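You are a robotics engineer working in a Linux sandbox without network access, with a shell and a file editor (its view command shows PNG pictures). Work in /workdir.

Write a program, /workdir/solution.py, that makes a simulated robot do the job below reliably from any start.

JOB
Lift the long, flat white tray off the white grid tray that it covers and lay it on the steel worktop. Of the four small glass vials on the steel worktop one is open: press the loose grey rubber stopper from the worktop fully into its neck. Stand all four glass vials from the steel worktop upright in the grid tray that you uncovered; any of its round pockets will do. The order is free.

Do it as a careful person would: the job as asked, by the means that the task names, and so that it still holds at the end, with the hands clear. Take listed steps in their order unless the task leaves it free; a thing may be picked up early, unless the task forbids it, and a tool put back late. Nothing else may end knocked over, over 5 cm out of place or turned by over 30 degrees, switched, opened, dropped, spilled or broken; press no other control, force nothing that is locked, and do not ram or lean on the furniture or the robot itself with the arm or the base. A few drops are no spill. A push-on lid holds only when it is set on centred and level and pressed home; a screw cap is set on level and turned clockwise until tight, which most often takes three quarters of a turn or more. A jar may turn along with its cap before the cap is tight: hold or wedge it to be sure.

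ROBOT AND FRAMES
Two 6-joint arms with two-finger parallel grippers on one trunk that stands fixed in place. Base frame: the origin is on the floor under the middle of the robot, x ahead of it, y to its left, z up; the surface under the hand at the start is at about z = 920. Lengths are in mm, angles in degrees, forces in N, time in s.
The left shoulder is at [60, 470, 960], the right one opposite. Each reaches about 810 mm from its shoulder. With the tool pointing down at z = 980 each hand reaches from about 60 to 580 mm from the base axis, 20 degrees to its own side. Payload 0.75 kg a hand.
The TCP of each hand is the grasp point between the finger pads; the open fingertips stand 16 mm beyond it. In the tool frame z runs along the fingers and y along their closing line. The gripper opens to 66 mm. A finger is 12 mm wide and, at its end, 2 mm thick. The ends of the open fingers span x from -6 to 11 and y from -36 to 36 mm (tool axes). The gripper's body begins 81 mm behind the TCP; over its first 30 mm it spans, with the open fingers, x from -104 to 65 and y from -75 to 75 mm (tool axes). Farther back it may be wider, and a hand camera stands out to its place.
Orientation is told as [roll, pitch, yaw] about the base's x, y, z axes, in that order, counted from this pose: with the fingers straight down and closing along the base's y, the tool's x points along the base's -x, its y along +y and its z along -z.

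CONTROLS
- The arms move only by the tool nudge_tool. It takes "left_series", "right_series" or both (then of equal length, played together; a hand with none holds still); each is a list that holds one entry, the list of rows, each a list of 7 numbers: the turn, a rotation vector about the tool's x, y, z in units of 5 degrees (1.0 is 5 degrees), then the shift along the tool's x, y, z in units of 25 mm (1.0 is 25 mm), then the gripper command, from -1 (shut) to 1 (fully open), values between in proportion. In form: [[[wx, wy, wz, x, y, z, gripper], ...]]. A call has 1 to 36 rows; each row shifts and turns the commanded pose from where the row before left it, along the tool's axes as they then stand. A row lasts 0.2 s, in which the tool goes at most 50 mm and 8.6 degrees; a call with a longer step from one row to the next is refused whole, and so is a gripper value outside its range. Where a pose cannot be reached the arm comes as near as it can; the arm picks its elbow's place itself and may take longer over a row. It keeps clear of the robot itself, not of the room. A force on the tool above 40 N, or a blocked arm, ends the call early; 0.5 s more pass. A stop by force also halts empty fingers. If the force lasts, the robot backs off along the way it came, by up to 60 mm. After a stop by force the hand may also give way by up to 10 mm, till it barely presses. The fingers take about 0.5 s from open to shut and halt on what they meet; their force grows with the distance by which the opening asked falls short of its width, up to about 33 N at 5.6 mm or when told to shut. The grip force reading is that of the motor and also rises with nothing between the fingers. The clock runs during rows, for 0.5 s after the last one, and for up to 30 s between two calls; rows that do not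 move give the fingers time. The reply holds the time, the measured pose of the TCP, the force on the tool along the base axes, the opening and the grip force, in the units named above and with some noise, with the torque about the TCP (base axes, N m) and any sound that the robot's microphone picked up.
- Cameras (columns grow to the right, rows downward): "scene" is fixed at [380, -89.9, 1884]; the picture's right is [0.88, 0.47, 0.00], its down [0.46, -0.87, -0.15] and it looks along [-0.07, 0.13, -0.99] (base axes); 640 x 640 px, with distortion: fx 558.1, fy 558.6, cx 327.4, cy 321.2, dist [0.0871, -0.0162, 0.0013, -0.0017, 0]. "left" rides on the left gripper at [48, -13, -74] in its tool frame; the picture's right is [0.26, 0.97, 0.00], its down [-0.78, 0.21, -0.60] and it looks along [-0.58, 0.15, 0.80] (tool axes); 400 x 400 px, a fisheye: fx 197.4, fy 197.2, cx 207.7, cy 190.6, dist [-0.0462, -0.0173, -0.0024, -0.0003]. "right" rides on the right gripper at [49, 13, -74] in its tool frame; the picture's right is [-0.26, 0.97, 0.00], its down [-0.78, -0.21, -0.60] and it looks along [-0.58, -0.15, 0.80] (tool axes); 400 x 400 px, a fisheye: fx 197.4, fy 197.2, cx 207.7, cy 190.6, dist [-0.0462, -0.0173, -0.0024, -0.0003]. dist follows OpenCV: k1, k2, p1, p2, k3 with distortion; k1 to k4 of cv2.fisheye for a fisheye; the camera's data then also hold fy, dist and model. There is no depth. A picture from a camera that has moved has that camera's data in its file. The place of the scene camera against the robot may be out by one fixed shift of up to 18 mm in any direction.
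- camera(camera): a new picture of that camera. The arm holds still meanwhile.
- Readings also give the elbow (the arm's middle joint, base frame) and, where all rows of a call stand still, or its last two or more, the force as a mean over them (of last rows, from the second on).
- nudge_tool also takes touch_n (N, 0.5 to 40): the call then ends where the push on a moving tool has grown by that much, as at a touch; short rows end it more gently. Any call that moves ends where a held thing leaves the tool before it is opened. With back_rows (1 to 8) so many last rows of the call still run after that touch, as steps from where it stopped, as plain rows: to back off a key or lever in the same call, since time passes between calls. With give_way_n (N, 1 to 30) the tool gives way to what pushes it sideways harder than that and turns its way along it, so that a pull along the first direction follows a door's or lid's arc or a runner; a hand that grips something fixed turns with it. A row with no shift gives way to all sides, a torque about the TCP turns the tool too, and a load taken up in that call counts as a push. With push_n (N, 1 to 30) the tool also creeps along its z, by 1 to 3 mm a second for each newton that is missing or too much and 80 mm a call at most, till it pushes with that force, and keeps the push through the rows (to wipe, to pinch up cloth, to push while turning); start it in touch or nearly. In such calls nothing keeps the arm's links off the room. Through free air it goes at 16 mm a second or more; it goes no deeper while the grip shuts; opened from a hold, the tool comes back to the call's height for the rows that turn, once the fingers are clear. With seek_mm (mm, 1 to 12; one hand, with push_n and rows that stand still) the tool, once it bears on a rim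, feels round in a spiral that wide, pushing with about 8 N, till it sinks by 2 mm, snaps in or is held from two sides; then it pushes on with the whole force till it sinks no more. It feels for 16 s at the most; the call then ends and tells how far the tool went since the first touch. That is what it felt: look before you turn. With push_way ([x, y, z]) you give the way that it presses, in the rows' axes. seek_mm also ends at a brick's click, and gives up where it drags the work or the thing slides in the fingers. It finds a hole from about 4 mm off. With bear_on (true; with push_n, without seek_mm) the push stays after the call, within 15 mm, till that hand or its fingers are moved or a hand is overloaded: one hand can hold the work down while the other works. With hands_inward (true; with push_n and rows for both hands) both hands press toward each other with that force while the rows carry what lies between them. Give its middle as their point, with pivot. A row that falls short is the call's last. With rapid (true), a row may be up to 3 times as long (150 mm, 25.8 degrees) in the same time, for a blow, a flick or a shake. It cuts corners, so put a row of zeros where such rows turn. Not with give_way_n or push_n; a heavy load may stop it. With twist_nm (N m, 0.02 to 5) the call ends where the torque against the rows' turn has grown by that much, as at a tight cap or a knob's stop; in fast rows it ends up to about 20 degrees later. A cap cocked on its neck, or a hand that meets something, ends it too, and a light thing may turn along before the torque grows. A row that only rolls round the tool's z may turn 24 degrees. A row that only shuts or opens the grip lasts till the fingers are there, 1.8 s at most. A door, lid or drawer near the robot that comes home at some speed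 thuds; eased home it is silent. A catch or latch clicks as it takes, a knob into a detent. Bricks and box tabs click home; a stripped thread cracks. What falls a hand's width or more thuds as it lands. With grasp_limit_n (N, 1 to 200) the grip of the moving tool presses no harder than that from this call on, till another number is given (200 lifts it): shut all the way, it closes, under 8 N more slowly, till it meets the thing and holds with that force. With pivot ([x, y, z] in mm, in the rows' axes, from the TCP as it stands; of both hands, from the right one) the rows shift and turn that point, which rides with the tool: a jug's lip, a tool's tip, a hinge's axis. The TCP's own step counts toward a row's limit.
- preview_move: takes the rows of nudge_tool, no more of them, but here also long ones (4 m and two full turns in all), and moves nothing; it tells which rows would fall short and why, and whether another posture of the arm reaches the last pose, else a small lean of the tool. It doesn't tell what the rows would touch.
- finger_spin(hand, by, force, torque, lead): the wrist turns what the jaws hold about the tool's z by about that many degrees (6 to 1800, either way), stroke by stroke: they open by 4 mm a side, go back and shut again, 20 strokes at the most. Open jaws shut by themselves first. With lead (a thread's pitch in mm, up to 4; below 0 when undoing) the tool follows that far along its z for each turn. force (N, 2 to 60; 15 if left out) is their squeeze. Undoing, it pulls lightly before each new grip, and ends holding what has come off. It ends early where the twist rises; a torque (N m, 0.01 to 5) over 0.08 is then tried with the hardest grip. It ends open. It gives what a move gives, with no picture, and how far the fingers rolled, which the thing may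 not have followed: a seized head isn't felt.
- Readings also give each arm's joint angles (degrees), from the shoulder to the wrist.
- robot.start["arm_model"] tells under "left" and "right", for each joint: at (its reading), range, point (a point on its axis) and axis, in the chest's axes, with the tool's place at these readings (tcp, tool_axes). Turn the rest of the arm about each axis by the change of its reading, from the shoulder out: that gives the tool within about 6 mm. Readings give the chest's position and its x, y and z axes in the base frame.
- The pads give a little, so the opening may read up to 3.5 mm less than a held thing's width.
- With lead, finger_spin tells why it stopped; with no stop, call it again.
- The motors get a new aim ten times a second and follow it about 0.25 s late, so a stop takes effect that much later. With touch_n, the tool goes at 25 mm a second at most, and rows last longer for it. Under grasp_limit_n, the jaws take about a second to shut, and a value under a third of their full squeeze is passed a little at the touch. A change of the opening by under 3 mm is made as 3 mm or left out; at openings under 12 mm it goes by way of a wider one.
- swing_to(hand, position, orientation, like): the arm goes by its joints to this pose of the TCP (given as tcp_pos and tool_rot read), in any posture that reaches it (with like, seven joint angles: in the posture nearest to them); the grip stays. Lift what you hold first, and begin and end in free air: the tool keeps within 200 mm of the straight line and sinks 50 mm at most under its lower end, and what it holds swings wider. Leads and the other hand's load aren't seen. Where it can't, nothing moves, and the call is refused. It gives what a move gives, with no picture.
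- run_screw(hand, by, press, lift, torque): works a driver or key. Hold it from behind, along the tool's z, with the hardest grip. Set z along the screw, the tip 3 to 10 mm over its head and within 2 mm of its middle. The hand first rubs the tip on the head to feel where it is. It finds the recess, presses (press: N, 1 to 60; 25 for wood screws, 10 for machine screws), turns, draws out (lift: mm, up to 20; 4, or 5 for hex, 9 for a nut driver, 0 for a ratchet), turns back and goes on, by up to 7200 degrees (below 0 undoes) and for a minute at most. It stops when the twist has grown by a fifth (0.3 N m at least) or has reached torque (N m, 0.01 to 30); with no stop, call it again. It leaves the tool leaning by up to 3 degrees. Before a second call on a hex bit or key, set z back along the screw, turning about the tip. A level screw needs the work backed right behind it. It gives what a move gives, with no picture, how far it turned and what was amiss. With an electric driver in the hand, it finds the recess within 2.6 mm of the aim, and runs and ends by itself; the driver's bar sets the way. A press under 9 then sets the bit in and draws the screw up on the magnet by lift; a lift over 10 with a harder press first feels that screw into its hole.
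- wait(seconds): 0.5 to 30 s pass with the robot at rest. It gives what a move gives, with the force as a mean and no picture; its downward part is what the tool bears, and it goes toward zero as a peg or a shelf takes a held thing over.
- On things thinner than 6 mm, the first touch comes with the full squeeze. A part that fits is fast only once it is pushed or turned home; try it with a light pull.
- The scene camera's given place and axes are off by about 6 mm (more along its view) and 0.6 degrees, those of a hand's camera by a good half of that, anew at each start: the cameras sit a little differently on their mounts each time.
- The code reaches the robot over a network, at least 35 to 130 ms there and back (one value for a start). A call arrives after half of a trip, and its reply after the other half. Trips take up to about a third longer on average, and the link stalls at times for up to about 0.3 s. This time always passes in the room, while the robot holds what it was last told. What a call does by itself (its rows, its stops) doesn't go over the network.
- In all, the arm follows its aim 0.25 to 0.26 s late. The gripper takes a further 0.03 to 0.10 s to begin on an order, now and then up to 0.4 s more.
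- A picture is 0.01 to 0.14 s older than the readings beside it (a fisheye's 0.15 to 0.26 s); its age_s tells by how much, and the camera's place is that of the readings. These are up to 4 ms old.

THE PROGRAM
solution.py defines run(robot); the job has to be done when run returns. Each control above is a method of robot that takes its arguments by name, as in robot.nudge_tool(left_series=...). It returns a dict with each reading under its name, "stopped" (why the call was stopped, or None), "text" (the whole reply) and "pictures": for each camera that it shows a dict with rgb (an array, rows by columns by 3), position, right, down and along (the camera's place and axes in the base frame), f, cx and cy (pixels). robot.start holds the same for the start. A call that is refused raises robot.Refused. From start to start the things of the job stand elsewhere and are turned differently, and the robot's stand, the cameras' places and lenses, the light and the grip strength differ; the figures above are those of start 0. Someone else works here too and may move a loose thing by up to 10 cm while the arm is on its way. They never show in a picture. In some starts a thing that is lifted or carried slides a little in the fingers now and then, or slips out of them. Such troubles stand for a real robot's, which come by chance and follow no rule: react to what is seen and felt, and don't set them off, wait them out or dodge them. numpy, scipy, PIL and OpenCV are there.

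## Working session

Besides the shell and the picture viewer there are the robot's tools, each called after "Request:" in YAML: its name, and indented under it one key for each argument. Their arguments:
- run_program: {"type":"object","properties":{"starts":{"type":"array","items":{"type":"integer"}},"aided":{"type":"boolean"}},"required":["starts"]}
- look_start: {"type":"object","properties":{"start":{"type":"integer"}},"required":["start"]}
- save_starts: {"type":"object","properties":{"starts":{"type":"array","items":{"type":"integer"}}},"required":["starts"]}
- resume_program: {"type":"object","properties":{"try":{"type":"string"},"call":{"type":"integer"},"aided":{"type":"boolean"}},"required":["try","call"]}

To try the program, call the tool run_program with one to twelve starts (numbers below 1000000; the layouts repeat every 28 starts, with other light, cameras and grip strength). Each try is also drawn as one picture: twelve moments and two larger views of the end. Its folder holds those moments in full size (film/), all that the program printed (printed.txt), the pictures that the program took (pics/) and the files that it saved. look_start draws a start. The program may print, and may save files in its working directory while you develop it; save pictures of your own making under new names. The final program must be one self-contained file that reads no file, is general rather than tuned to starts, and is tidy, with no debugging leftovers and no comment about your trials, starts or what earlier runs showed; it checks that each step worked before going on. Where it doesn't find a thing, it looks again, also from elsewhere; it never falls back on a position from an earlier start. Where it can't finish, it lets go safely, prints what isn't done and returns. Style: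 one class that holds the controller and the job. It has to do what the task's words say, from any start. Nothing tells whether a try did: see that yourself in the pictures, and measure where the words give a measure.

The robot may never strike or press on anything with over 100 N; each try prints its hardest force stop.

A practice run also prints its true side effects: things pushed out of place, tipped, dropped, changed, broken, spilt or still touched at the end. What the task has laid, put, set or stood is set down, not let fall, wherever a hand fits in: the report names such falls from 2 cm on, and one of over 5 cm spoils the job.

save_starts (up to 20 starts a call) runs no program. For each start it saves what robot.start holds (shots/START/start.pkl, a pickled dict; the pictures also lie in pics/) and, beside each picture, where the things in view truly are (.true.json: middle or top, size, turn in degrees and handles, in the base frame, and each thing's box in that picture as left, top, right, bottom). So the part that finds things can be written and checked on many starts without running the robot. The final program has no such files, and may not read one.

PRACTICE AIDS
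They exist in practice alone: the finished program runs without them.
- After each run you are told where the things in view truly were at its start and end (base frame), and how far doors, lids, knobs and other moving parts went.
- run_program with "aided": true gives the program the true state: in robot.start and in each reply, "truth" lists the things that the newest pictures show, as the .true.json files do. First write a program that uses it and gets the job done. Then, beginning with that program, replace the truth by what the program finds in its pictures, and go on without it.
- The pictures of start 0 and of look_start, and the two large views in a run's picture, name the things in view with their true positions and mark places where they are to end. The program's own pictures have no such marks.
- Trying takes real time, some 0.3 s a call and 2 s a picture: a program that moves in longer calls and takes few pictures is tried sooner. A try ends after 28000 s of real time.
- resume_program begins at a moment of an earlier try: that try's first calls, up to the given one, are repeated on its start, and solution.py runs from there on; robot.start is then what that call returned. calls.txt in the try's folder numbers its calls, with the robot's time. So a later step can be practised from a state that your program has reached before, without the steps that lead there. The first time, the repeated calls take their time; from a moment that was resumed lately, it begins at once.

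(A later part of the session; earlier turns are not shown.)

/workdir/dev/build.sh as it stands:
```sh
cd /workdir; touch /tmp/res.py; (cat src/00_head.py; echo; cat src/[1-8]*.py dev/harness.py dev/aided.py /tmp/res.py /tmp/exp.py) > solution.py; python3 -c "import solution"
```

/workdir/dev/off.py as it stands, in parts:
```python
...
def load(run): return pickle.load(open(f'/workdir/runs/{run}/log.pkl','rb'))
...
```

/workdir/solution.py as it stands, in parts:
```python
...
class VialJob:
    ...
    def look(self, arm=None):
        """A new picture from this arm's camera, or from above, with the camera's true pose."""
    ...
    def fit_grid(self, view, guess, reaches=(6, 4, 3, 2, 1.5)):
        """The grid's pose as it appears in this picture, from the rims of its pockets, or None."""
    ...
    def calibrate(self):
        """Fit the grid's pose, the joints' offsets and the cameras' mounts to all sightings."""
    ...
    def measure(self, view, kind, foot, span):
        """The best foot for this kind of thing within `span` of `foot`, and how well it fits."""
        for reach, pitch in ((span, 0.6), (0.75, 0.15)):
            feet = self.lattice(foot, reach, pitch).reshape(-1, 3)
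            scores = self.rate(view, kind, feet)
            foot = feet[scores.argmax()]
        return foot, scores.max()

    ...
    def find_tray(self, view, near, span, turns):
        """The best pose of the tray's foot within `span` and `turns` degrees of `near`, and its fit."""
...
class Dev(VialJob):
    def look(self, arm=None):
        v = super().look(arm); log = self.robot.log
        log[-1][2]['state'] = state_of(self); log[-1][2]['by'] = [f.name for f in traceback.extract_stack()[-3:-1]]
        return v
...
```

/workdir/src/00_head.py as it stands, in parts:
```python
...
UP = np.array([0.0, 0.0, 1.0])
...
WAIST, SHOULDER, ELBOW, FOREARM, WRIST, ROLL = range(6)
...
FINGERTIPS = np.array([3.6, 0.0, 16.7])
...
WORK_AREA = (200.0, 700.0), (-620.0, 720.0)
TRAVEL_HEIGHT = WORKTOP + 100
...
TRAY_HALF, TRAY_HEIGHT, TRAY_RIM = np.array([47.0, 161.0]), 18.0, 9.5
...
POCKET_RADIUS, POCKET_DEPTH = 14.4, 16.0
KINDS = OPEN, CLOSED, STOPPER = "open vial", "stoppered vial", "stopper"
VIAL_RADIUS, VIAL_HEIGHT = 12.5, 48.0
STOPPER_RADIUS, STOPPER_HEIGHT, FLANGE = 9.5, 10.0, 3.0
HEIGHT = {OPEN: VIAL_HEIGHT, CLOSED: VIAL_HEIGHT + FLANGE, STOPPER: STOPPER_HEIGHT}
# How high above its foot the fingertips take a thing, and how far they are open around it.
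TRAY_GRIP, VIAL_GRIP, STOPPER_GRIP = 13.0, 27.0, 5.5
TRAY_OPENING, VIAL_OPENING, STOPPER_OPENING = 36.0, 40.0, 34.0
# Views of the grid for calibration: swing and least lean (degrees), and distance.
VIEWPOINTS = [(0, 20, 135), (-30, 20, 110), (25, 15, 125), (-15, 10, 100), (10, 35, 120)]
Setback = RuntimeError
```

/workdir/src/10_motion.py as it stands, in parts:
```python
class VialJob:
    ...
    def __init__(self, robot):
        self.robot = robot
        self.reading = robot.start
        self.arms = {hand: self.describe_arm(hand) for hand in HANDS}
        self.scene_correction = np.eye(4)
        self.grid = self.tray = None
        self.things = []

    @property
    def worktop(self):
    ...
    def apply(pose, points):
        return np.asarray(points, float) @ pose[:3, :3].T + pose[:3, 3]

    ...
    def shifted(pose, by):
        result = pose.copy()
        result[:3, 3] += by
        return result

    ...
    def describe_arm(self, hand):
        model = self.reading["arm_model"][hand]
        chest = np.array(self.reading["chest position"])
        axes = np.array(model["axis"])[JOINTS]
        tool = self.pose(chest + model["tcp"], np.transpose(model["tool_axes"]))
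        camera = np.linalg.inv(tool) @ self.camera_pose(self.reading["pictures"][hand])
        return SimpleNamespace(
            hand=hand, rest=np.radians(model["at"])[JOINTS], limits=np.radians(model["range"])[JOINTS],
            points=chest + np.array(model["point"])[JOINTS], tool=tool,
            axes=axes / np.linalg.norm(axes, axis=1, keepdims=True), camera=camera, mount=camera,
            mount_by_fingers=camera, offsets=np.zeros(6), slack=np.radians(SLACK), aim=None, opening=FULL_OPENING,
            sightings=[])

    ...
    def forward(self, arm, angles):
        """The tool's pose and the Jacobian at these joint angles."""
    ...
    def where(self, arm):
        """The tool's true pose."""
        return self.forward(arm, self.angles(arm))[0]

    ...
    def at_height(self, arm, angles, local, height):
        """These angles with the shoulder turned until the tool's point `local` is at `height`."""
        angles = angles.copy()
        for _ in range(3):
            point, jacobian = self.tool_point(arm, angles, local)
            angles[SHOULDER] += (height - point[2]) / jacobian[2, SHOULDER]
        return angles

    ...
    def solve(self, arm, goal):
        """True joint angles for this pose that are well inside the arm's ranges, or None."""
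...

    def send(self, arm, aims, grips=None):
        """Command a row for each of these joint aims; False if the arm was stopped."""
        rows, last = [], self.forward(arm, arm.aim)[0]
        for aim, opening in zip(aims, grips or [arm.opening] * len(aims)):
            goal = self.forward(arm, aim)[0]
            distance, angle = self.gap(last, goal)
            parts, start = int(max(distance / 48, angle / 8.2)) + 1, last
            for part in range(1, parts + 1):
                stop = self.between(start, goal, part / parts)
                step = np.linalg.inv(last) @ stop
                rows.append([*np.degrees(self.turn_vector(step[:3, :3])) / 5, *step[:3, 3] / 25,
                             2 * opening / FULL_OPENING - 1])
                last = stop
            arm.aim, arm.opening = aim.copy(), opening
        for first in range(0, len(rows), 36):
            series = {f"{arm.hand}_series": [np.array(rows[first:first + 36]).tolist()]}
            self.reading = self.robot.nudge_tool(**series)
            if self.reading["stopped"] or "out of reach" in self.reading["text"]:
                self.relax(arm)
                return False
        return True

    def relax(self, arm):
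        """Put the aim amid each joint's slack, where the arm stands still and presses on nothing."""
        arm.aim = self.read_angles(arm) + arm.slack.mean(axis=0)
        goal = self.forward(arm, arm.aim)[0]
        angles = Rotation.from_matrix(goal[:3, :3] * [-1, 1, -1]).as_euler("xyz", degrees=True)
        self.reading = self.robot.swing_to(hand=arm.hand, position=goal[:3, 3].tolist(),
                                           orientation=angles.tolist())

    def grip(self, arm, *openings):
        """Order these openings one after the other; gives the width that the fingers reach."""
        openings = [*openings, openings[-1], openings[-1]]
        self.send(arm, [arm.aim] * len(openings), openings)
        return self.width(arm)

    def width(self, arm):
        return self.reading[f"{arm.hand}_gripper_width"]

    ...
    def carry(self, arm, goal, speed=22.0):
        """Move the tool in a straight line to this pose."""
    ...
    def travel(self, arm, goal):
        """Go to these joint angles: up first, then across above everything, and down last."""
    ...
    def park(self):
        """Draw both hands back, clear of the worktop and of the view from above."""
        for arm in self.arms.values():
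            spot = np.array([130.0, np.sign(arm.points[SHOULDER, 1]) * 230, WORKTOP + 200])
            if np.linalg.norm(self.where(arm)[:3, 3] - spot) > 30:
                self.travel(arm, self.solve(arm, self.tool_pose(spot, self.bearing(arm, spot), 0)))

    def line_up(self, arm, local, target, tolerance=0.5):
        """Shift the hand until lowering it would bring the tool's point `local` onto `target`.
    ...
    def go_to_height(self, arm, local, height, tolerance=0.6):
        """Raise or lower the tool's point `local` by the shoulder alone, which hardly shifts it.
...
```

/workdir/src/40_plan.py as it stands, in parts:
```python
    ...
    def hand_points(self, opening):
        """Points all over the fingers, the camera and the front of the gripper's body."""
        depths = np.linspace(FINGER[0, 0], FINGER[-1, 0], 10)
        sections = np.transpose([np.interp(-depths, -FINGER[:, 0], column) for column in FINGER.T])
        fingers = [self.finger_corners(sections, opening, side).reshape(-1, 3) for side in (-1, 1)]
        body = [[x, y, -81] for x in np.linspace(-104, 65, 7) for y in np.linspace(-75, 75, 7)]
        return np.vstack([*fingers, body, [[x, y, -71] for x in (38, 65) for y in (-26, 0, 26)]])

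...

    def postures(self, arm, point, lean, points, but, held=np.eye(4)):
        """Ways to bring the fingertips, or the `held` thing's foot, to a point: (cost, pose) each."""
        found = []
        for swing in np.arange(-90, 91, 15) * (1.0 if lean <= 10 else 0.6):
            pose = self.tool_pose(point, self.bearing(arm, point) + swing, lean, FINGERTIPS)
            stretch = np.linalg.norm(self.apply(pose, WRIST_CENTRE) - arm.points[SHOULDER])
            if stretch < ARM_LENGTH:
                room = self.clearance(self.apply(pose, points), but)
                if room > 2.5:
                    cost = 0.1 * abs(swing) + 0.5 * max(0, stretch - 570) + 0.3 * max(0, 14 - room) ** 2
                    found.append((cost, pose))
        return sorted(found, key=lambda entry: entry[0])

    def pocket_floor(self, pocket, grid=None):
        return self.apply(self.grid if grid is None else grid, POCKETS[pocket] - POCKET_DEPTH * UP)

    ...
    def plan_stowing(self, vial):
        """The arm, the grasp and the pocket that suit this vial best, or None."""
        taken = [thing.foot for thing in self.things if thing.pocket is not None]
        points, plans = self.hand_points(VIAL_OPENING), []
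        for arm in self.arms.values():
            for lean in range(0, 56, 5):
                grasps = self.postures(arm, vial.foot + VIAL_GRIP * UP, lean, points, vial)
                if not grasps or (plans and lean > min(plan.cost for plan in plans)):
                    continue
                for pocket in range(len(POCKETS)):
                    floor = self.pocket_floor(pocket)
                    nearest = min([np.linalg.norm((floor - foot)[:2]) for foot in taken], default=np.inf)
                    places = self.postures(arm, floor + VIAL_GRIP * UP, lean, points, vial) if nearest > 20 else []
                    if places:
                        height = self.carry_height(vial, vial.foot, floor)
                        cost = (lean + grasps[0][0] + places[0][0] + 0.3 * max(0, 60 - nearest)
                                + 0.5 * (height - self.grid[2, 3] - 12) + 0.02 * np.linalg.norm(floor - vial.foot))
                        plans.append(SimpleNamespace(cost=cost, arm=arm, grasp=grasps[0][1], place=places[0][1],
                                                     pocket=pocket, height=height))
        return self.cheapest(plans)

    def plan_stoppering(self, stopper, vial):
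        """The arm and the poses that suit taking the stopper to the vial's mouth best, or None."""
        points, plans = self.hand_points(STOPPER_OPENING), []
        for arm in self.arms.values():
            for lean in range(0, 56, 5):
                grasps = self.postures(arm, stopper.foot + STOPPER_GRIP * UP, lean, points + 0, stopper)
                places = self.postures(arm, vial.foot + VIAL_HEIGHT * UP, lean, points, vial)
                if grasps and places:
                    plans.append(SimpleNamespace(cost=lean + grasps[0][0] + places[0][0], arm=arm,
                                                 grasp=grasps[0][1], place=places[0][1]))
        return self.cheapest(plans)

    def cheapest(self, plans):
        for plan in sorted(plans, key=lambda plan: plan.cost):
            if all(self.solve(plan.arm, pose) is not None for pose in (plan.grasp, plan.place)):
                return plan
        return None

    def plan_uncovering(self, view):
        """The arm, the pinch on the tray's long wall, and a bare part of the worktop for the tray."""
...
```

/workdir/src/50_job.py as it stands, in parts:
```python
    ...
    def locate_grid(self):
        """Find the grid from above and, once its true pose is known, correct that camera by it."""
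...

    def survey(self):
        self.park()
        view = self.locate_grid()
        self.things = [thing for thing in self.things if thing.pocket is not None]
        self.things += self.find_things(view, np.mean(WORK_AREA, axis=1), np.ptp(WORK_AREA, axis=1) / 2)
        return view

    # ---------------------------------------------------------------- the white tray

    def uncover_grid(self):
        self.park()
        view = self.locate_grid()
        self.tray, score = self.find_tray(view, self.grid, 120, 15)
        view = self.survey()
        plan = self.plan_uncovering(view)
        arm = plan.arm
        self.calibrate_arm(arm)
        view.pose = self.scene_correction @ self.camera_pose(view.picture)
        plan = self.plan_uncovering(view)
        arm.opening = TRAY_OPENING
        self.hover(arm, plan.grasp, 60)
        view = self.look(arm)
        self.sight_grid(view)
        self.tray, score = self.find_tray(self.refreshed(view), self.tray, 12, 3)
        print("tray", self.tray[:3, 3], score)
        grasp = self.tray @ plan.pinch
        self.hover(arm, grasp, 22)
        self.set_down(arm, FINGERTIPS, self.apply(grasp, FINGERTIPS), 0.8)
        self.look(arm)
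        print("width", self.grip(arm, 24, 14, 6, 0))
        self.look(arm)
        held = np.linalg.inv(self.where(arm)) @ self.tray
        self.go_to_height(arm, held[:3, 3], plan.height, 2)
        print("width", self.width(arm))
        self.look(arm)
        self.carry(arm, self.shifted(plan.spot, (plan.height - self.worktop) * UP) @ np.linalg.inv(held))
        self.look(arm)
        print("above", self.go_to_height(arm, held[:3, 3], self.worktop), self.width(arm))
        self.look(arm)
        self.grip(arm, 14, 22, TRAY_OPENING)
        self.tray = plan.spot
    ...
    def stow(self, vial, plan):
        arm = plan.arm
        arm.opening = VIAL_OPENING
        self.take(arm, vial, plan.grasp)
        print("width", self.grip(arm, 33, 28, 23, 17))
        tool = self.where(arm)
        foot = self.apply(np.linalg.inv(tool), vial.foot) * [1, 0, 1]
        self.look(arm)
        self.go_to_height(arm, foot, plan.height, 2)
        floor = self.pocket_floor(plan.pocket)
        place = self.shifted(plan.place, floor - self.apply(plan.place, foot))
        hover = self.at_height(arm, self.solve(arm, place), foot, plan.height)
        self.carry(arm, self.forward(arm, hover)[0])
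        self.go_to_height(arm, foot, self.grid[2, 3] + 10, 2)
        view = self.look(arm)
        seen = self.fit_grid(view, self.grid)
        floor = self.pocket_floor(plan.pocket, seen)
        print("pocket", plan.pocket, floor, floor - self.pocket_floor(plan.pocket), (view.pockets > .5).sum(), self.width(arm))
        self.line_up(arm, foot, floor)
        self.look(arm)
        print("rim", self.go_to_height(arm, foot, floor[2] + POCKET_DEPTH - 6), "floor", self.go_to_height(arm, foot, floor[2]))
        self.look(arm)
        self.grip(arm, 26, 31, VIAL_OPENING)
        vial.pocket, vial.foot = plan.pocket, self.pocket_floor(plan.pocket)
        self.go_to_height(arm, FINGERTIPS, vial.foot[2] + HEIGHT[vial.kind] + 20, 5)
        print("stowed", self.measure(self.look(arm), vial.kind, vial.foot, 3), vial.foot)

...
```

```bash
cd /workdir; python3 - <<'E'
p='src/00_head.py'; s=open(p).read()
old=s[s.index("HEIGHT = {OPEN"):s.index("# Views of the grid")]
new='''HEIGHT = {OPEN: VIAL_HEIGHT, CLOSED: VIAL_HEIGHT + FLANGE, STOPPER: STOPPER_HEIGHT, TRAY: TRAY_HEIGHT}
# How high above its foot the fingertips take a thing, and their opening around it and on it.
GRIP = {OPEN: 27.0, CLOSED: 27.0, STOPPER: 5.5, TRAY: 13.0}
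AROUND = {OPEN: 40.0, CLOSED: 40.0, STOPPER: 34.0, TRAY: 36.0}
SQUEEZE = {OPEN: 16.0, CLOSED: 16.0, STOPPER: 11.0, TRAY: 0.0}
# A stopper that only rests in the neck stands this much higher than one that is pressed home.
PROUD = 2.0
'''
s=s.replace(old,new)
s=s.replace('KINDS = OPEN, CLOSED, STOPPER = "open vial", "stoppered vial", "stopper"\n','OPEN, CLOSED, STOPPER, TRAY = "open vial", "stoppered vial", "stopper", "white tray"\nKINDS = OPEN, CLOSED, STOPPER\n')
s=s.replace("        self.things = []\n","        self.things = []\n        self.snapped = False\n")
open(p,'w').write(s)

p='src/10_motion.py'; s=open(p).read()
s=s.replace("            sightings=[])","            sightings=[], load=None)")
s=s.replace("def send(self, arm, aims, grips=None):","def send(self, arm, aims, grips=None, **options):")
s=s.replace("self.robot.nudge_tool(**series)\n","self.robot.nudge_tool(**series, **options)\n            self.snapped |= \"snap\" in self.reading[\"text\"]\n")
open(p,'w').write(s)

p='src/40_plan.py'; s=open(p).read()
s=s.replace('''    def postures(self, arm, point, lean, points, but, held=np.eye(4)):
        """Ways to bring the fingertips, or the `held` thing's foot, to a point: (cost, pose) each."""''','''    def postures(self, arm, point, lean, points, but):
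        """Ways to bring the fingertips to a point, best first: (cost, pose) each."""''')
s=s.replace("points + 0","points").replace("VIAL_OPENING","AROUND[vial.kind]").replace("VIAL_GRIP","GRIP[vial.kind]").replace("STOPPER_OPENING","AROUND[STOPPER]").replace("STOPPER_GRIP","GRIP[STOPPER]").replace("TRAY_GRIP","GRIP[TRAY]")
s=s.replace('''    def cheapest(self, plans):
        for plan in sorted(plans, key=lambda plan: plan.cost):
            if all(self.solve(plan.arm, pose) is not None for pose in (plan.grasp, plan.place)):
                return plan
        return None
''','''    def plan_visit(self, thing, point):
        """The arm and the pose that suit bringing the empty fingertips to a point on a thing best."""
        points = self.hand_points(AROUND[thing.kind])
        return self.cheapest([SimpleNamespace(cost=lean + cost, arm=arm, lean=lean, grasp=pose, place=pose)
                              for arm in self.arms.values() for lean in range(0, 56, 5)
                              for cost, pose in self.postures(arm, point, lean, points, thing)])

    def cheapest(self, plans):
        for plan in sorted(plans, key=lambda plan: plan.cost):
            if all(self.solve(plan.arm, pose) is not None for pose in (plan.grasp, plan.place)):
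                return plan
        raise Setback("neither arm has a free way to do the next step")
''')
s=s.replace(" best, or None."," best.")
open(p,'w').write(s)

p='src/50_job.py'; s=open(p).read()
s=s[:s.index("    def survey(self):")]
s+='''    def survey(self):
        """With the hands drawn back, see from above where the tray and the loose things are."""
        self.park()
        view = self.locate_grid()
        self.covered = (view.pockets > 0.5).sum() < 22 - len(self.stowed())
        if self.tray is None or self.covered:
            self.tray, score = self.find_tray(view, self.grid if self.tray is None else self.tray, 120, 15)
            print("tray", self.tray[:3, 3], score, (view.pockets > 0.5).sum())  # dbg
        self.things = self.stowed() + self.find_things(view, np.mean(WORK_AREA, axis=1), np.ptp(WORK_AREA, axis=1) / 2)
        return view

    def stowed(self):
        return [thing for thing in self.things if thing.pocket is not None]

    # ---------------------------------------------------------------- handling

    def hover(self, arm, pose, height):
        """Go to where lowering the fingertips by `height` gives this pose."""
        angles = self.solve(arm, pose)
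        if angles is None:
            raise Setback("a pose is out of reach")
        goal = self.at_height(arm, angles, FINGERTIPS, self.apply(pose, FINGERTIPS)[2] + height)
        now, then = self.where(arm), self.forward(arm, goal)[0]
        if arm.load or np.linalg.norm((now - then)[:2, 3]) < 25:
            self.carry(arm, then, 22 if arm.load else 12)
        else:
            self.travel(arm, goal)

    def set_down(self, arm, local, target, tolerance=0.5):
        self.line_up(arm, local, target, tolerance)
        return self.go_to_height(arm, local, target[2])

    def remeasure(self, arm, thing, span):
        """Take a thing's place from a close look at it."""
        foot, score = self.measure(self.look(arm), thing.kind, thing.foot, span)
        print("measured", thing.kind, foot - thing.foot, round(score, 2))  # dbg
        if score < 0.35:
            raise Setback(f"the {thing.kind} is not where it was")
        thing.foot = foot

    def take(self, arm, thing, grasp):
        """Grip a vial or the stopper; the fingers go by close looks at it."""
        arm.opening, planned = AROUND[thing.kind], thing.foot
        for above, span in ((45, 12), (14, 4)):
            self.hover(arm, self.shifted(grasp, thing.foot - planned), HEIGHT[thing.kind] - GRIP[thing.kind] + above)
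            self.remeasure(arm, thing, span)
        grasp, foot = self.shifted(grasp, thing.foot - planned), thing.foot
        if self.set_down(arm, FINGERTIPS, self.apply(grasp, FINGERTIPS)) > 3:
            raise Setback(f"the fingers did not get round the {thing.kind}")
        self.remeasure(arm, thing, 3)
        self.close_on(arm, thing.kind, foot, grasp)
        arm.load.foot[1] = 0

    def close_on(self, arm, kind, foot, grasp):
        self.grip(arm, *np.linspace(AROUND[kind], SQUEEZE[kind], 5)[1:])
        arm.load = SimpleNamespace(kind=kind, grasp=grasp, foot=self.apply(np.linalg.inv(self.where(arm)), foot))
        print("width", self.width(arm), arm.load.foot)  # dbg
        self.check_hold(arm)
        self.look(arm)  # dbg

    def holds(self, arm):
        return arm.load is not None and 1.8 < self.width(arm) - SQUEEZE[arm.load.kind] < 15

    def check_hold(self, arm):
        if not self.holds(arm):
            raise Setback(f"the {arm.load.kind} is not in the fingers")

    def ferry(self, arm, place, height):
        """Carry the load, with its foot at this height, to where lowering it gives the pose `place`."""
        self.go_to_height(arm, arm.load.foot, height, 2)
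        self.check_hold(arm)
        self.look(arm)  # dbg
        self.hover(arm, place, height - self.apply(place, arm.load.foot)[2])
        self.check_hold(arm)

    def release(self, arm):
        """Open the fingers, gently at first, and draw them up."""
        if arm.load:
            self.grip(arm, *np.linspace(self.width(arm), AROUND[arm.load.kind], 4)[1:])
            arm.load = None
        if self.apply(self.where(arm), FINGERTIPS)[2] < TRAVEL_HEIGHT - 15:
            self.go_to_height(arm, FINGERTIPS, TRAVEL_HEIGHT - 15, 5)

    def let_go(self, arm):
        """After a setback: put back what the hand still holds, and get it clear."""
        self.relax(arm)
        if self.holds(arm):
            home = self.apply(arm.load.grasp, arm.load.foot)[2]
            self.ferry(arm, arm.load.grasp, max(home + 15, self.apply(self.where(arm), arm.load.foot)[2] + 15))
            self.go_to_height(arm, arm.load.foot, home)
        self.release(arm)

    # ---------------------------------------------------------------- the steps

    def uncover_grid(self, view):
        plan = self.plan_uncovering(view)
        arm = plan.arm
        if len(arm.sightings) < 3:
            return self.calibrate_arm(arm)
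        arm.opening = AROUND[TRAY]
        self.hover(arm, plan.grasp, 40)
        self.check_tray(arm)
        self.hover(arm, plan.grasp, 18)
        self.check_tray(arm)
        self.set_down(arm, FINGERTIPS, self.apply(plan.grasp, FINGERTIPS), 0.8)
        self.check_tray(arm)
        self.close_on(arm, TRAY, self.tray[:3, 3], plan.grasp)
        place = plan.spot @ np.linalg.inv(self.tray) @ self.where(arm)
        self.ferry(arm, place, plan.height)
        self.look(arm)  # dbg
        above = self.go_to_height(arm, arm.load.foot, self.worktop)
        print("tray above", above, plan.spot[:3, 3], plan.clutter)  # dbg
        self.look(arm)  # dbg
        self.tray = plan.spot
        self.release(arm)

    def check_tray(self, arm):
        seen, score = self.find_tray(self.look(arm), self.tray, 5, 1.5)
        print("tray check", (seen - self.tray)[:3, 3], round(score, 2))  # dbg
        if score < 0.3:
            raise Setback("the white tray is not where it was")

    def stow(self, vial):
        plan = self.plan_stowing(vial)
        arm, floor = plan.arm, self.pocket_floor(plan.pocket)
        if len(arm.sightings) < 3:
            return self.calibrate_arm(arm)
        print("stow", vial.kind, vial.foot, arm.hand, plan.pocket, round(plan.cost))  # dbg
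        self.take(arm, vial, plan.grasp)
        foot = arm.load.foot
        self.ferry(arm, self.shifted(plan.place, floor - self.apply(plan.place, foot)), plan.height)
        self.go_to_height(arm, foot, self.grid[2, 3] + 10, 2)
        view = self.look(arm)
        seen = self.fit_grid(view, self.grid)
        floor = self.pocket_floor(plan.pocket, seen)
        print("pocket", floor - self.pocket_floor(plan.pocket), (view.pockets > .5).sum())  # dbg
        self.line_up(arm, foot, floor)
        self.check_hold(arm)
        above = self.go_to_height(arm, foot, floor[2] + POCKET_DEPTH - 7)
        if above > 4:
            raise Setback("the vial did not enter its pocket")
        above = self.go_to_height(arm, foot, floor[2])
        print("above floor", round(above, 1))  # dbg
        self.look(arm)  # dbg
        self.release(arm)
        vial.foot = self.pocket_floor(plan.pocket)
        self.remeasure(arm, vial, 2.5)
        vial.pocket = plan.pocket

    def insert_stopper(self, stopper, vial):
        plan = self.plan_stoppering(stopper, vial)
        arm, lip = plan.arm, vial.foot + VIAL_HEIGHT * UP
        if len(arm.sightings) < 3:
            return self.calibrate_arm(arm)
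        print("stopper", stopper.foot, arm.hand, round(plan.cost))  # dbg
        self.take(arm, stopper, plan.grasp)
        foot = arm.load.foot
        self.ferry(arm, self.shifted(plan.place, lip - self.apply(plan.place, foot)), lip[2] + 16)
        self.remeasure(arm, vial, 2.5)
        self.go_to_height(arm, foot, lip[2] + 6, 2)
        self.check_hold(arm)
        above = self.set_down(arm, foot, vial.foot + (VIAL_HEIGHT - 4) * UP)
        print("above", round(above, 1))  # dbg
        self.look(arm)  # dbg
        self.release(arm)
        vial.kind = CLOSED
        self.unpressed = vial

    def press_stopper(self, vial):
        """Press with the shut fingertips until the stopper snaps home."""
        top = (HEIGHT[CLOSED] + PROUD) * UP
        plan = self.plan_visit(vial, vial.foot + top)
        arm, tip = plan.arm, FINGERTIPS + [min(4.5, 0.45 * plan.lean), 0, 0]
        arm.opening = AROUND[STOPPER]
        self.hover(arm, self.shifted(plan.place, vial.foot + top - self.apply(plan.place, tip)), 16)
        foot, score = self.measure(self.look(arm), CLOSED, vial.foot + PROUD * UP, 3)
        print("rests", foot - vial.foot, round(score, 2))  # dbg
        self.grip(arm, 0)
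        self.set_down(arm, tip, foot + (HEIGHT[CLOSED] + 1) * UP)
        outward = (foot - arm.points[SHOULDER]) * [1, 1, 0]
        way = self.forward(arm, arm.aim)[0][:3, :3].T @ (-UP - 0.12 * outward / np.linalg.norm(outward))
        for force in (22, 26, 30):
            if not self.snapped:
                self.send(arm, [arm.aim] * 6, push_n=force, push_way=way.tolist())
                print("press", force, self.snapped, self.apply(self.where(arm), tip) - foot)  # dbg
        self.relax(arm)
        self.release(arm)
        if not self.snapped:
            raise Setback("the stopper did not snap home")
        self.unpressed = None

    def step(self):
        """Look, and do the next thing that is left; False if nothing is."""
        view = self.survey()
        loose = [thing for thing in self.things if thing.pocket is None]
        vials = [thing for thing in loose if thing.kind != STOPPER]
        opened = [thing for thing in self.things if thing.kind == OPEN]
        if self.covered:
            self.uncover_grid(view)
        elif vials:
            self.stow(min(vials, key=lambda vial: (vial.kind != OPEN, np.linalg.norm(vial.foot - self.grid[:3, 3]))))
        elif opened and loose:
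            self.insert_stopper(loose[0], opened[0])
        elif self.unpressed:
            self.press_stopper(self.unpressed)
        else:
            return False
        return True

    def work(self):
        self.unpressed = None
        for arm in self.arms.values():
            self.relax(arm)
        setbacks = 0
        while setbacks < 5:
            try:
                if not self.step():
                    break
            except (Setback, self.robot.Refused) as setback:
                setbacks += 1
                print("Setback:", setback)
                self.look()  # dbg
                for arm in self.arms.values():
                    self.let_go(arm)
'''
open(p,'w').write(s)
E
cat > dev/aided.py <<'E'
class Aided(Dev):
    def find_things(self, view, centre, span):
        out=[]; T=self.robot.log[-1][2]['truth']
        for t in T:
            if 'centre' not in t: continue
            k={'glass vial':OPEN,'stoppered vial':CLOSED,'rubber stopper':STOPPER}.get(t['name'])
            if 'grid' in t['name'] and abs(t['centre'][0]-self.grid[0,3])<60: G=np.array(t['centre'])
            if k and t['foot_top_z'][0]<925 and t.get('tilt',0)<20: out.append(SimpleNamespace(kind=k,foot=np.r_[t['centre'][:2],self.worktop],pocket=None))
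            elif k and t.get('tilt',0)>=20: print('TIPPED',t['name'],t['centre'],t['tilt'])
        for t in out: t.foot[:2]+=self.grid[:2,3]-G[:2]
        return out
    def calibrate_arm(self,arm):
        super().calibrate_arm(arm); r=self.calibrate()
        print('cal',arm.hand,len(arm.sightings),np.degrees(arm.offsets),self.grid[:3,3],'res',np.abs(r).max().round(1),(arm.mount-arm.camera)[:3,3])
E
cat > /tmp/exp.py <<'E'
def experiment(robot):
    import sys,io,contextlib
    buf=io.StringIO()
    try:
        with contextlib.redirect_stdout(buf): Aided(robot).work()
    finally:
        open('out.txt','w').write(buf.getvalue())
        print('\n'.join(l[:150] for l in buf.getvalue().split('\n') if l.startswith(('Setback','STOPPED','TIPPED','Not done'))))
E
: > /tmp/res.py; sh dev/build.sh; python3 -m pyflakes solution.py 2>/dev/null | head
```

```text
(no output)
```

Request:
run_program:
  starts: [1,8,14,10]
  aided: true

```text
start 1: the program crashed; ended at 7 s after 3 calls; force stops 0; side effects: none; picture: runs/020_start1/film.png
truly, at the start (base frame, mm): flat white tray middle [430.0, 50.0, 957.0], turned -90.0 degrees; steel worktop top [426.0, 197.0, 920.0], turned -90.0 degrees; glass vial middle [434.0, -293.0, 944.0], turned 72.0 degrees; side grid tray middle [430.0, 50.0, 934.0], turned -90.0 degrees; stoppered vial middle [530.0, 250.0, 944.0], turned -90.0 degrees; stoppered vial middle [520.0, -150.0, 944.0], turned -90.0 degrees; stoppered vial middle [360.0, -250.0, 944.0], turned -90.0 degrees; rubber stopper middle [330.0, -150.0, 925.0], turned -90.0 degrees; rubber stopper middle [360.0, -250.0, 966.0], turned -90.0 degrees; rubber stopper middle [520.0, -150.0, 966.0], turned -90.0 degrees; rubber stopper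 middle [530.0, 250.0, 966.0], turned -90.0 degrees
truly, at the end (base frame, mm): flat white tray middle [430.0, 50.0, 957.0], turned -90.0 degrees; steel worktop top [426.0, 197.0, 920.0], turned -90.0 degrees; glass vial middle [434.0, -293.0, 944.0], turned 72.0 degrees; side grid tray middle [430.0, 50.0, 934.0], turned -90.0 degrees; stoppered vial middle [530.0, 250.0, 944.0], turned -90.0 degrees; stoppered vial middle [520.0, -150.0, 944.0], turned -90.0 degrees; stoppered vial middle [360.0, -250.0, 944.0], turned -90.0 degrees; rubber stopper middle [330.0, -150.0, 925.0], turned -90.0 degrees; rubber stopper middle [360.0, -250.0, 966.0], turned -90.0 degrees; rubber stopper middle [520.0, -150.0, 966.0], turned -90.0 degrees; rubber stopper middle [530.0, 250.0, 966.0], turned -90.0 degrees

Traceback (most recent call last):
  File "solution.py", line 1109, in run
    try: experiment(r)
         ~~~~~~~~~~^^^
  File "solution.py", line 1129, in experiment
    with contextlib.redirect_stdout(buf): Aided(robot).work()
                                          ~~~~~~~~~~~~~~~~~^^
  File "solution.py", line 1072, in work
    if not self.step():
           ~~~~~~~~~^^
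  File "solution.py", line 1049, in step
    view = self.survey()
  File "solution.py", line 858, in survey
    self.park()
    ~~~~~~~~~^^
  File "solution.py", line 305, in park
    self.travel(arm, self.solve(arm, self.tool_pose(spot, self.bearing(arm, spot), 0)))
    ~~~~~~~~~~~^^^^^^^^^^^^^^^^^^^^^^^^^^^^^^^^^^^^^^^^^^^^^^^^^^^^^^^^^^^^^^^^^^^^^^^^
  File "solution.py", line 298, in travel
    self.follow(arm, path)
    ~~~~~~~~~~~^^^^^^^^^^^
  File "solution.py", line 263, in follow
    if not self.send(arm, aims):
           ~~~~~~~~~^^^^^^^^^^^
  File "solution.py", line 227, in send
    self.snapped |= "snap" in self.reading["text"]
    ^^^^^^^^^^^^
AttributeError: 'Aided' object has no attribute 'snapped'

start 8: the program crashed; ended at 7 s after 3 calls; force stops 0; side effects: none; picture: runs/020_start8/film.png
truly, at the start (base frame, mm): flat white tray middle [430.0, 150.0, 957.0], turned -90.0 degrees; steel worktop top [426.0, 297.0, 920.0], turned -90.0 degrees; glass vial middle [449.0, -41.0, 944.0], turned 58.0 degrees; side grid tray middle [430.0, 150.0, 934.0], turned -90.0 degrees; stoppered vial middle [530.0, 350.0, 944.0], turned -90.0 degrees; stoppered vial middle [520.0, -50.0, 944.0], turned -90.0 degrees; stoppered vial middle [360.0, -150.0, 944.0], turned -90.0 degrees; rubber stopper middle [360.0, -150.0, 966.0], turned -90.0 degrees; rubber stopper middle [330.0, -50.0, 925.0], turned -90.0 degrees; rubber stopper middle [530.0, 350.0, 966.0], turned -90.0 degrees; rubber stopper middle [520.0, -50.0, 966.0], turned -90.0 degrees; lane stop peg middle [670.0, 455.0, 928.0], slid to 0.0 (shut 0.0, open 25.0)
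truly, at the end (base frame, mm): flat white tray middle [430.0, 150.0, 957.0], turned -90.0 degrees; steel worktop top [426.0, 297.0, 920.0], turned -90.0 degrees; glass vial middle [449.0, -41.0, 944.0], turned 58.0 degrees; side grid tray middle [430.0, 150.0, 934.0], turned -90.0 degrees; stoppered vial middle [530.0, 350.0, 944.0], turned -90.0 degrees; stoppered vial middle [520.0, -50.0, 944.0], turned -90.0 degrees; stoppered vial middle [360.0, -150.0, 944.0], turned -90.0 degrees; rubber stopper middle [360.0, -150.0, 966.0], turned -90.0 degrees; rubber stopper middle [330.0, -50.0, 925.0], turned -90.0 degrees; rubber stopper middle [520.0, -50.0, 966.0], turned -90.0 degrees
truly, parts that move: lane stop peg slides from 0 (shut) to 25 (open) mm: 0 at the start, 0 to 0 on the way, 0 at the end

Traceback (most recent call last):
  File "solution.py", line 1109, in run
    try: experiment(r)
         ~~~~~~~~~~^^^
  File "solution.py", line 1129, in experiment
    with contextlib.redirect_stdout(buf): Aided(robot).work()
                                          ~~~~~~~~~~~~~~~~~^^
  File "solution.py", line 1072, in work
    if not self.step():
           ~~~~~~~~~^^
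  File "solution.py", line 1049, in step
    view = self.survey()
  File "solution.py", line 858, in survey
    self.park()
    ~~~~~~~~~^^
  File "solution.py", line 305, in park
    self.travel(arm, self.solve(arm, self.tool_pose(spot, self.bearing(arm, spot), 0)))
    ~~~~~~~~~~~^^^^^^^^^^^^^^^^^^^^^^^^^^^^^^^^^^^^^^^^^^^^^^^^^^^^^^^^^^^^^^^^^^^^^^^^
  File "solution.py", line 298, in travel
    self.follow(arm, path)
    ~~~~~~~~~~~^^^^^^^^^^^
  File "solution.py", line 263, in follow
    if not self.send(arm, aims):
           ~~~~~~~~~^^^^^^^^^^^
  File "solution.py", line 227, in send
    self.snapped |= "snap" in self.reading["text"]
    ^^^^^^^^^^^^
AttributeError: 'Aided' object has no attribute 'snapped'

start 14: the program crashed; ended at 7 s after 3 calls; force stops 0; side effects: none; picture: runs/020_start14/film.png
truly, at the start (base frame, mm): flat white tray middle [530.0, 50.0, 957.0], turned -90.0 degrees; steel worktop top [526.0, 197.0, 920.0], turned -90.0 degrees; glass vial middle [567.0, -298.0, 944.0], turned 68.0 degrees; side grid tray middle [530.0, 50.0, 934.0], turned -90.0 degrees; stoppered vial middle [630.0, 250.0, 944.0], turned -90.0 degrees; stoppered vial middle [620.0, -150.0, 944.0], turned -90.0 degrees; stoppered vial middle [460.0, -250.0, 944.0], turned -90.0 degrees; rubber stopper middle [460.0, -250.0, 966.0], turned -90.0 degrees; rubber stopper middle [430.0, -150.0, 925.0], turned -90.0 degrees; rubber stopper middle [620.0, -150.0, 966.0], turned -90.0 degrees; doser plunger middle [625.0, 750.0, 1138.0], slid to -0.0 (shut 0.0, open 20.0); digital scale middle [480.0, 970.0, 929.0], turned -90.0 degrees
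truly, at the end (base frame, mm): flat white tray middle [530.0, 50.0, 957.0], turned -90.0 degrees; steel worktop top [526.0, 197.0, 920.0], turned -90.0 degrees; glass vial middle [567.0, -298.0, 944.0], turned 68.0 degrees; side grid tray middle [530.0, 50.0, 934.0], turned -90.0 degrees; stoppered vial middle [630.0, 250.0, 944.0], turned -90.0 degrees; stoppered vial middle [620.0, -150.0, 944.0], turned -90.0 degrees; stoppered vial middle [460.0, -250.0, 944.0], turned -90.0 degrees; rubber stopper middle [460.0, -250.0, 966.0], turned -90.0 degrees; rubber stopper middle [430.0, -150.0, 925.0], turned -90.0 degrees; rubber stopper middle [620.0, -150.0, 966.0], turned -90.0 degrees
truly, parts that move: doser plunger slides from 0 (shut) to 20 (open) mm: -0 at the start, -0 to -0 on the way, -0 at the end

Traceback (most recent call last):
  File "solution.py", line 1109, in run
    try: experiment(r)
         ~~~~~~~~~~^^^
  File "solution.py", line 1129, in experiment
    with contextlib.redirect_stdout(buf): Aided(robot).work()
                                          ~~~~~~~~~~~~~~~~~^^
  File "solution.py", line 1072, in work
    if not self.step():
           ~~~~~~~~~^^
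  File "solution.py", line 1049, in step
    view = self.survey()
  File "solution.py", line 858, in survey
    self.park()
    ~~~~~~~~~^^
  File "solution.py", line 305, in park
    self.travel(arm, self.solve(arm, self.tool_pose(spot, self.bearing(arm, spot), 0)))
    ~~~~~~~~~~~^^^^^^^^^^^^^^^^^^^^^^^^^^^^^^^^^^^^^^^^^^^^^^^^^^^^^^^^^^^^^^^^^^^^^^^^
  File "solution.py", line 298, in travel
    self.follow(arm, path)
    ~~~~~~~~~~~^^^^^^^^^^^
  File "solution.py", line 263, in follow
    if not self.send(arm, aims):
           ~~~~~~~~~^^^^^^^^^^^
  File "solution.py", line 227, in send
    self.snapped |= "snap" in self.reading["text"]
    ^^^^^^^^^^^^
AttributeError: 'Aided' object has no attribute 'snapped'

start 10: the program crashed; ended at 7 s after 3 calls; force stops 0; side effects: none; picture: runs/020_start10/film.png
truly, at the start (base frame, mm): flat white tray middle [430.0, -50.0, 957.0], turned -90.0 degrees; steel worktop top [426.0, 97.0, 920.0], turned -90.0 degrees; glass vial middle [438.0, -255.0, 944.0], turned -97.0 degrees; side grid tray middle [430.0, -50.0, 934.0], turned -90.0 degrees; stoppered vial middle [530.0, 150.0, 944.0], turned -90.0 degrees; stoppered vial middle [520.0, -250.0, 944.0], turned -90.0 degrees; stoppered vial middle [360.0, -350.0, 944.0], turned -90.0 degrees; rubber stopper middle [360.0, -350.0, 966.0], turned -90.0 degrees; rubber stopper middle [330.0, -250.0, 925.0], turned -90.0 degrees; rubber stopper middle [520.0, -250.0, 966.0], turned -90.0 degrees; rubber stopper middle [530.0, 150.0, 966.0], turned -90.0 degrees
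truly, at the end (base frame, mm): flat white tray middle [430.0, -50.0, 957.0], turned -90.0 degrees; steel worktop top [426.0, 97.0, 920.0], turned -90.0 degrees; glass vial middle [438.0, -255.0, 944.0], turned -97.0 degrees; side grid tray middle [430.0, -50.0, 934.0], turned -90.0 degrees; stoppered vial middle [530.0, 150.0, 944.0], turned -90.0 degrees; stoppered vial middle [520.0, -250.0, 944.0], turned -90.0 degrees; stoppered vial middle [360.0, -350.0, 944.0], turned -90.0 degrees; rubber stopper middle [360.0, -350.0, 966.0], turned -90.0 degrees; rubber stopper middle [330.0, -250.0, 925.0], turned -90.0 degrees; rubber stopper middle [520.0, -250.0, 966.0], turned -90.0 degrees; rubber stopper middle [530.0, 150.0, 966.0], turned -90.0 degrees

Traceback (most recent call last):
  File "solution.py", line 1109, in run
    try: experiment(r)
         ~~~~~~~~~~^^^
  File "solution.py", line 1129, in experiment
    with contextlib.redirect_stdout(buf): Aided(robot).work()
                                          ~~~~~~~~~~~~~~~~~^^
  File "solution.py", line 1072, in work
    if not self.step():
           ~~~~~~~~~^^
  File "solution.py", line 1049, in step
    view = self.survey()
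  File "solution.py", line 858, in survey
    self.park()
    ~~~~~~~~~^^
  File "solution.py", line 305, in park
    self.travel(arm, self.solve(arm, self.tool_pose(spot, self.bearing(arm, spot), 0)))
    ~~~~~~~~~~~^^^^^^^^^^^^^^^^^^^^^^^^^^^^^^^^^^^^^^^^^^^^^^^^^^^^^^^^^^^^^^^^^^^^^^^^
  File "solution.py", line 298, in travel
    self.follow(arm, path)
    ~~~~~~~~~~~^^^^^^^^^^^
  File "solution.py", line 263, in follow
    if not self.send(arm, aims):
           ~~~~~~~~~^^^^^^^^^^^
  File "solution.py", line 227, in send
    self.snapped |= "snap" in self.reading["text"]
    ^^^^^^^^^^^^
AttributeError: 'Aided' object has no attribute 'snapped'
```

```bash
cd /workdir; rm -rf runs/020_*; python3 - <<'E'
p='src/10_motion.py'; s=open(p).read()
s=s.replace("        self.things = []\n","        self.things = []\n        self.snapped = False\n"); open(p,'w').write(s)
p='dev/harness.py'; s=open(p).read()
s=s.replace("    try: experiment(r)\n","    try: experiment(r)\n    except Exception as e: print('CRASH',repr(e),[(f.name,f.lineno) for f in traceback.extract_tb(e.__traceback__)[-4:]])\n"); open(p,'w').write(s)
E
cat > dev/lint.py <<'E'
import ast,sys,builtins,re
src=open(sys.argv[1]).read(); T=ast.parse(src)
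have={n.name for n in ast.walk(T) if isinstance(n,ast.FunctionDef)}|{n.attr for n in ast.walk(T) if isinstance(n,ast.Attribute) and isinstance(n.ctx,ast.Store)}
for n in ast.walk(T):
    if isinstance(n,ast.Attribute) and isinstance(n.value,ast.Name) and n.value.id=='self' and n.attr not in have: print('no attr',n.attr,n.lineno)
G=set(dir(builtins))
def bound(node):
    s=set()
    for n in ast.walk(node):
        if isinstance(n,ast.Name) and isinstance(n.ctx,ast.Store): s.add(n.id)
        elif isinstance(n,ast.arg): s.add(n.arg)
        elif isinstance(n,(ast.FunctionDef,ast.ClassDef)): s.add(n.name)
        elif isinstance(n,ast.alias): s.add((n.asname or n.name).split('.')[0])
        elif isinstance(n,ast.ExceptHandler) and n.name: s.add(n.name)
    return s
for n in T.body: G|={n.name} if isinstance(n,(ast.FunctionDef,ast.ClassDef)) else bound(n)
fs=[f for n in T.body for f in (n.body if isinstance(n,ast.ClassDef) else [n]) if isinstance(f,ast.FunctionDef)]
for f in fs:
    B=bound(f)
    for n in ast.walk(f):
        if isinstance(n,ast.Name) and n.id not in B|G: print('no name',n.id,f.name)
if len(sys.argv)>2:
    for name in sorted((G-set(dir(builtins)))|{f.name for f in fs}):
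        if len(re.findall(r'\b'+name+r'\b',src))<2 and name not in('run','__init__'): print('unused',name)
    for f in fs:
        st={n.id for n in ast.walk(f) if isinstance(n,ast.Name) and isinstance(n.ctx,ast.Store)}|{n.arg for n in ast.walk(f) if isinstance(n,ast.arg)}; ld={n.id for n in ast.walk(f) if isinstance(n,ast.Name) and isinstance(n.ctx,ast.Load)}
        if st-ld-{'_'}: print('unused in',f.name,st-ld-{'_'})
    for i,l in enumerate(src.split('\n')):
        if len(l)>120: print('long',i+1,len(l))
E
sed -i 's/python3 -c "import solution"/python3 -c "import solution"; python3 dev\/lint.py solution.py/' dev/build.sh; sh dev/build.sh
```

```text
(no output)
```

Request:
run_program:
  starts: [1]
  aided: true

```text
start 1: the program ran to its end; ended at 568 s after 322 calls; force stops 0; side effects: none; picture: runs/021_start1/film.png
truly, at the start (base frame, mm): flat white tray middle [430.0, 50.0, 957.0], turned -90.0 degrees; steel worktop top [426.0, 197.0, 920.0], turned -90.0 degrees; glass vial middle [434.0, -293.0, 944.0], turned 72.0 degrees; side grid tray middle [430.0, 50.0, 934.0], turned -90.0 degrees; stoppered vial middle [530.0, 250.0, 944.0], turned -90.0 degrees; stoppered vial middle [520.0, -150.0, 944.0], turned -90.0 degrees; stoppered vial middle [360.0, -250.0, 944.0], turned -90.0 degrees; rubber stopper middle [330.0, -150.0, 925.0], turned -90.0 degrees; rubber stopper middle [360.0, -250.0, 966.0], turned -90.0 degrees; rubber stopper middle [520.0, -150.0, 966.0], turned -90.0 degrees; rubber stopper middle [530.0, 250.0, 966.0], turned -90.0 degrees
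truly, at the end (base frame, mm): flat white tray middle [361.0, 511.0, 929.0], turned -90.0 degrees; steel worktop top [426.0, 197.0, 920.0], turned -90.0 degrees; glass vial middle [358.0, -30.0, 956.0], turned 108.0 degrees; side grid tray middle [430.0, 50.0, 934.0], turned -90.0 degrees; stoppered vial middle [429.0, 132.0, 956.0], turned -108.0 degrees; stoppered vial middle [432.0, -31.0, 956.0], turned -74.0 degrees; stoppered vial middle [505.0, -30.0, 956.0], turned -78.0 degrees; rubber stopper middle [358.0, -30.0, 978.0], turned -85.0 degrees; rubber stopper middle [429.0, 132.0, 978.0], turned -108.0 degrees; rubber stopper middle [432.0, -31.0, 978.0], turned -74.0 degrees; rubber stopper middle [505.0, -30.0, 978.0], turned -78.0 degrees
truly, parts that move: lane stop peg slides from 0 (shut) to 25 (open) mm: 0 at the start, 0 to 0 on the way, 0 at the end; infeed switch turns from 0 (shut) to 60 (open) degrees: 0 at the start, 0 to 0 on the way, 0 at the end; main switch turns from 0 (shut) to 60 (open) degrees: 60 at the start, 60 to 60 on the way, 60 at the end
Setback: the open vial is not where it was
Setback: the vial did not enter its pocket
Setback: the vial did not enter its pocket
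```

```bash
cd /workdir; cut -c1-130 runs/021_start1/out.txt
```

```text
tray [ 421.31   40.79  948.  ] 0.6141567348164919 12
cal left 4 [-0.   -0.19 -0.21  2.56  2.36 -5.16] [ 416.09   42.19  948.05] res 3.7 [-1.93  3.46  2.19]
tray [ 416.09   42.19  948.05] 0.6075913424633478 12
tray check [-0.8  1.7  0. ] 0.5
tray check [ 1.6  2.5  0. ] 0.42
tray check [ 0.   3.4  0. ] 0.41
width 10.4 [  3.59  40.27  32.26]
tray above 1.2393803433770927 [ 355.38  503.51  920.05] 0.016952084414461166
cal right 5 [-0.12  0.01  0.11  0.03  2.2  -1.87] [ 424.69   49.48  947.77] res 3.7 [ 0.36 -1.45 -1.17]
stow open vial [ 428.69 -293.52  919.77] right 0 9
measured open vial [-4.5  -5.25  0.  ] 0.04
Setback: the open vial is not where it was
stow open vial [ 516.69 -282.52  919.77] right 0 10
measured open vial [-1.95 -0.9   0.  ] 0.65
measured open vial [-0.45 -1.05  0.  ] 0.68
measured open vial [-0.75  1.05  0.  ] 0.7
width 20.6 [ 3.46 -0.19 40.64]
pocket [-0.25  0.43 -0.25] 10
above floor 1.4
measured open vial [ 1.2   1.35  0.  ] 0.56
stow stoppered vial [ 514.69 -150.52  919.77] right 12 21
measured stoppered vial [-1.5 -1.2  0. ] 0.91
measured stoppered vial [-0.15  0.6   0.  ] 0.91
measured stoppered vial [-0.15 -0.45  0.  ] 0.87
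width 20.4 [ 8.52 -0.14 39.98]
pocket [-0.07 -0.37 -0.06] 13
above floor 0.9
measured stoppered vial [ 0.75  0.    0.  ] 0.49
stow stoppered vial [ 524.69  249.48  919.77] left 17 6
measured stoppered vial [-0.45  1.35  0.  ] 0.91
measured stoppered vial [ 0.9  -0.15  0.  ] 0.92
measured stoppered vial [-0.3   0.75  0.  ] 0.88
width 19.7 [ 3.61 -0.09 41.56]
pocket [-0.08  0.93  0.65] 13
above floor -1.0
measured stoppered vial [ 0.15  0.45  0.  ] 0.74
stow stoppered vial [ 354.69 -250.52  919.77] right 24 38
measured stoppered vial [-2.55 -1.2   0.  ] 0.89
measured stoppered vial [-0.3 -0.9  0. ] 0.89
measured stoppered vial [-0.45  0.75  0.  ] 0.86
width 20.0 [ 13.84   0.54  40.13]
pocket [ 0.02 -0.12 -0.14] 16
Setback: the vial did not enter its pocket
stow stoppered vial [ 352.69 -252.52  919.77] right 24 38
measured stoppered vial [-2.55 -1.5   0.  ] 0.9
measured stoppered vial [-0.3  0.   0. ] 0.89
measured stoppered vial [-0.45  0.15  0.  ] 0.87
width 20.0 [15.05 -0.47 40.4 ]
pocket [ 0.37  0.09 -0.46] 14
Setback: the vial did not enter its pocket
stow stoppered vial [ 352.69 -251.52  919.77] right 24 38
measured stoppered vial [-1.65 -1.35  0.  ] 0.89
measured stoppered vial [ 0.45  0.15  0.  ] 0.91
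measured stoppered vial [-1.65 -0.15  0.  ] 0.87
width 20.0 [14.86 -0.08 39.5 ]
pocket [ 0.36  0.07 -0.17] 14
above floor 1.0
measured stoppered vial [ 3.15  1.8   0.  ] 0.69
stopper [ 324.69 -150.52  919.77] right 28
measured stopper [-1.5 -0.6  0. ] 0.89
measured stopper [ 0.3  0.3  0. ] 0.88
measured stopper [ 0.3  -0.45  0.  ] 0.79
width 16.0 [  3.91   0.06  20.85]
measured open vial [ 0.15  0.15  0.  ] 0.36
above 0.6
rests [-0.75 -0.9   2.  ] 0.71
press 22 True [  0.16   0.36  48.93]
```

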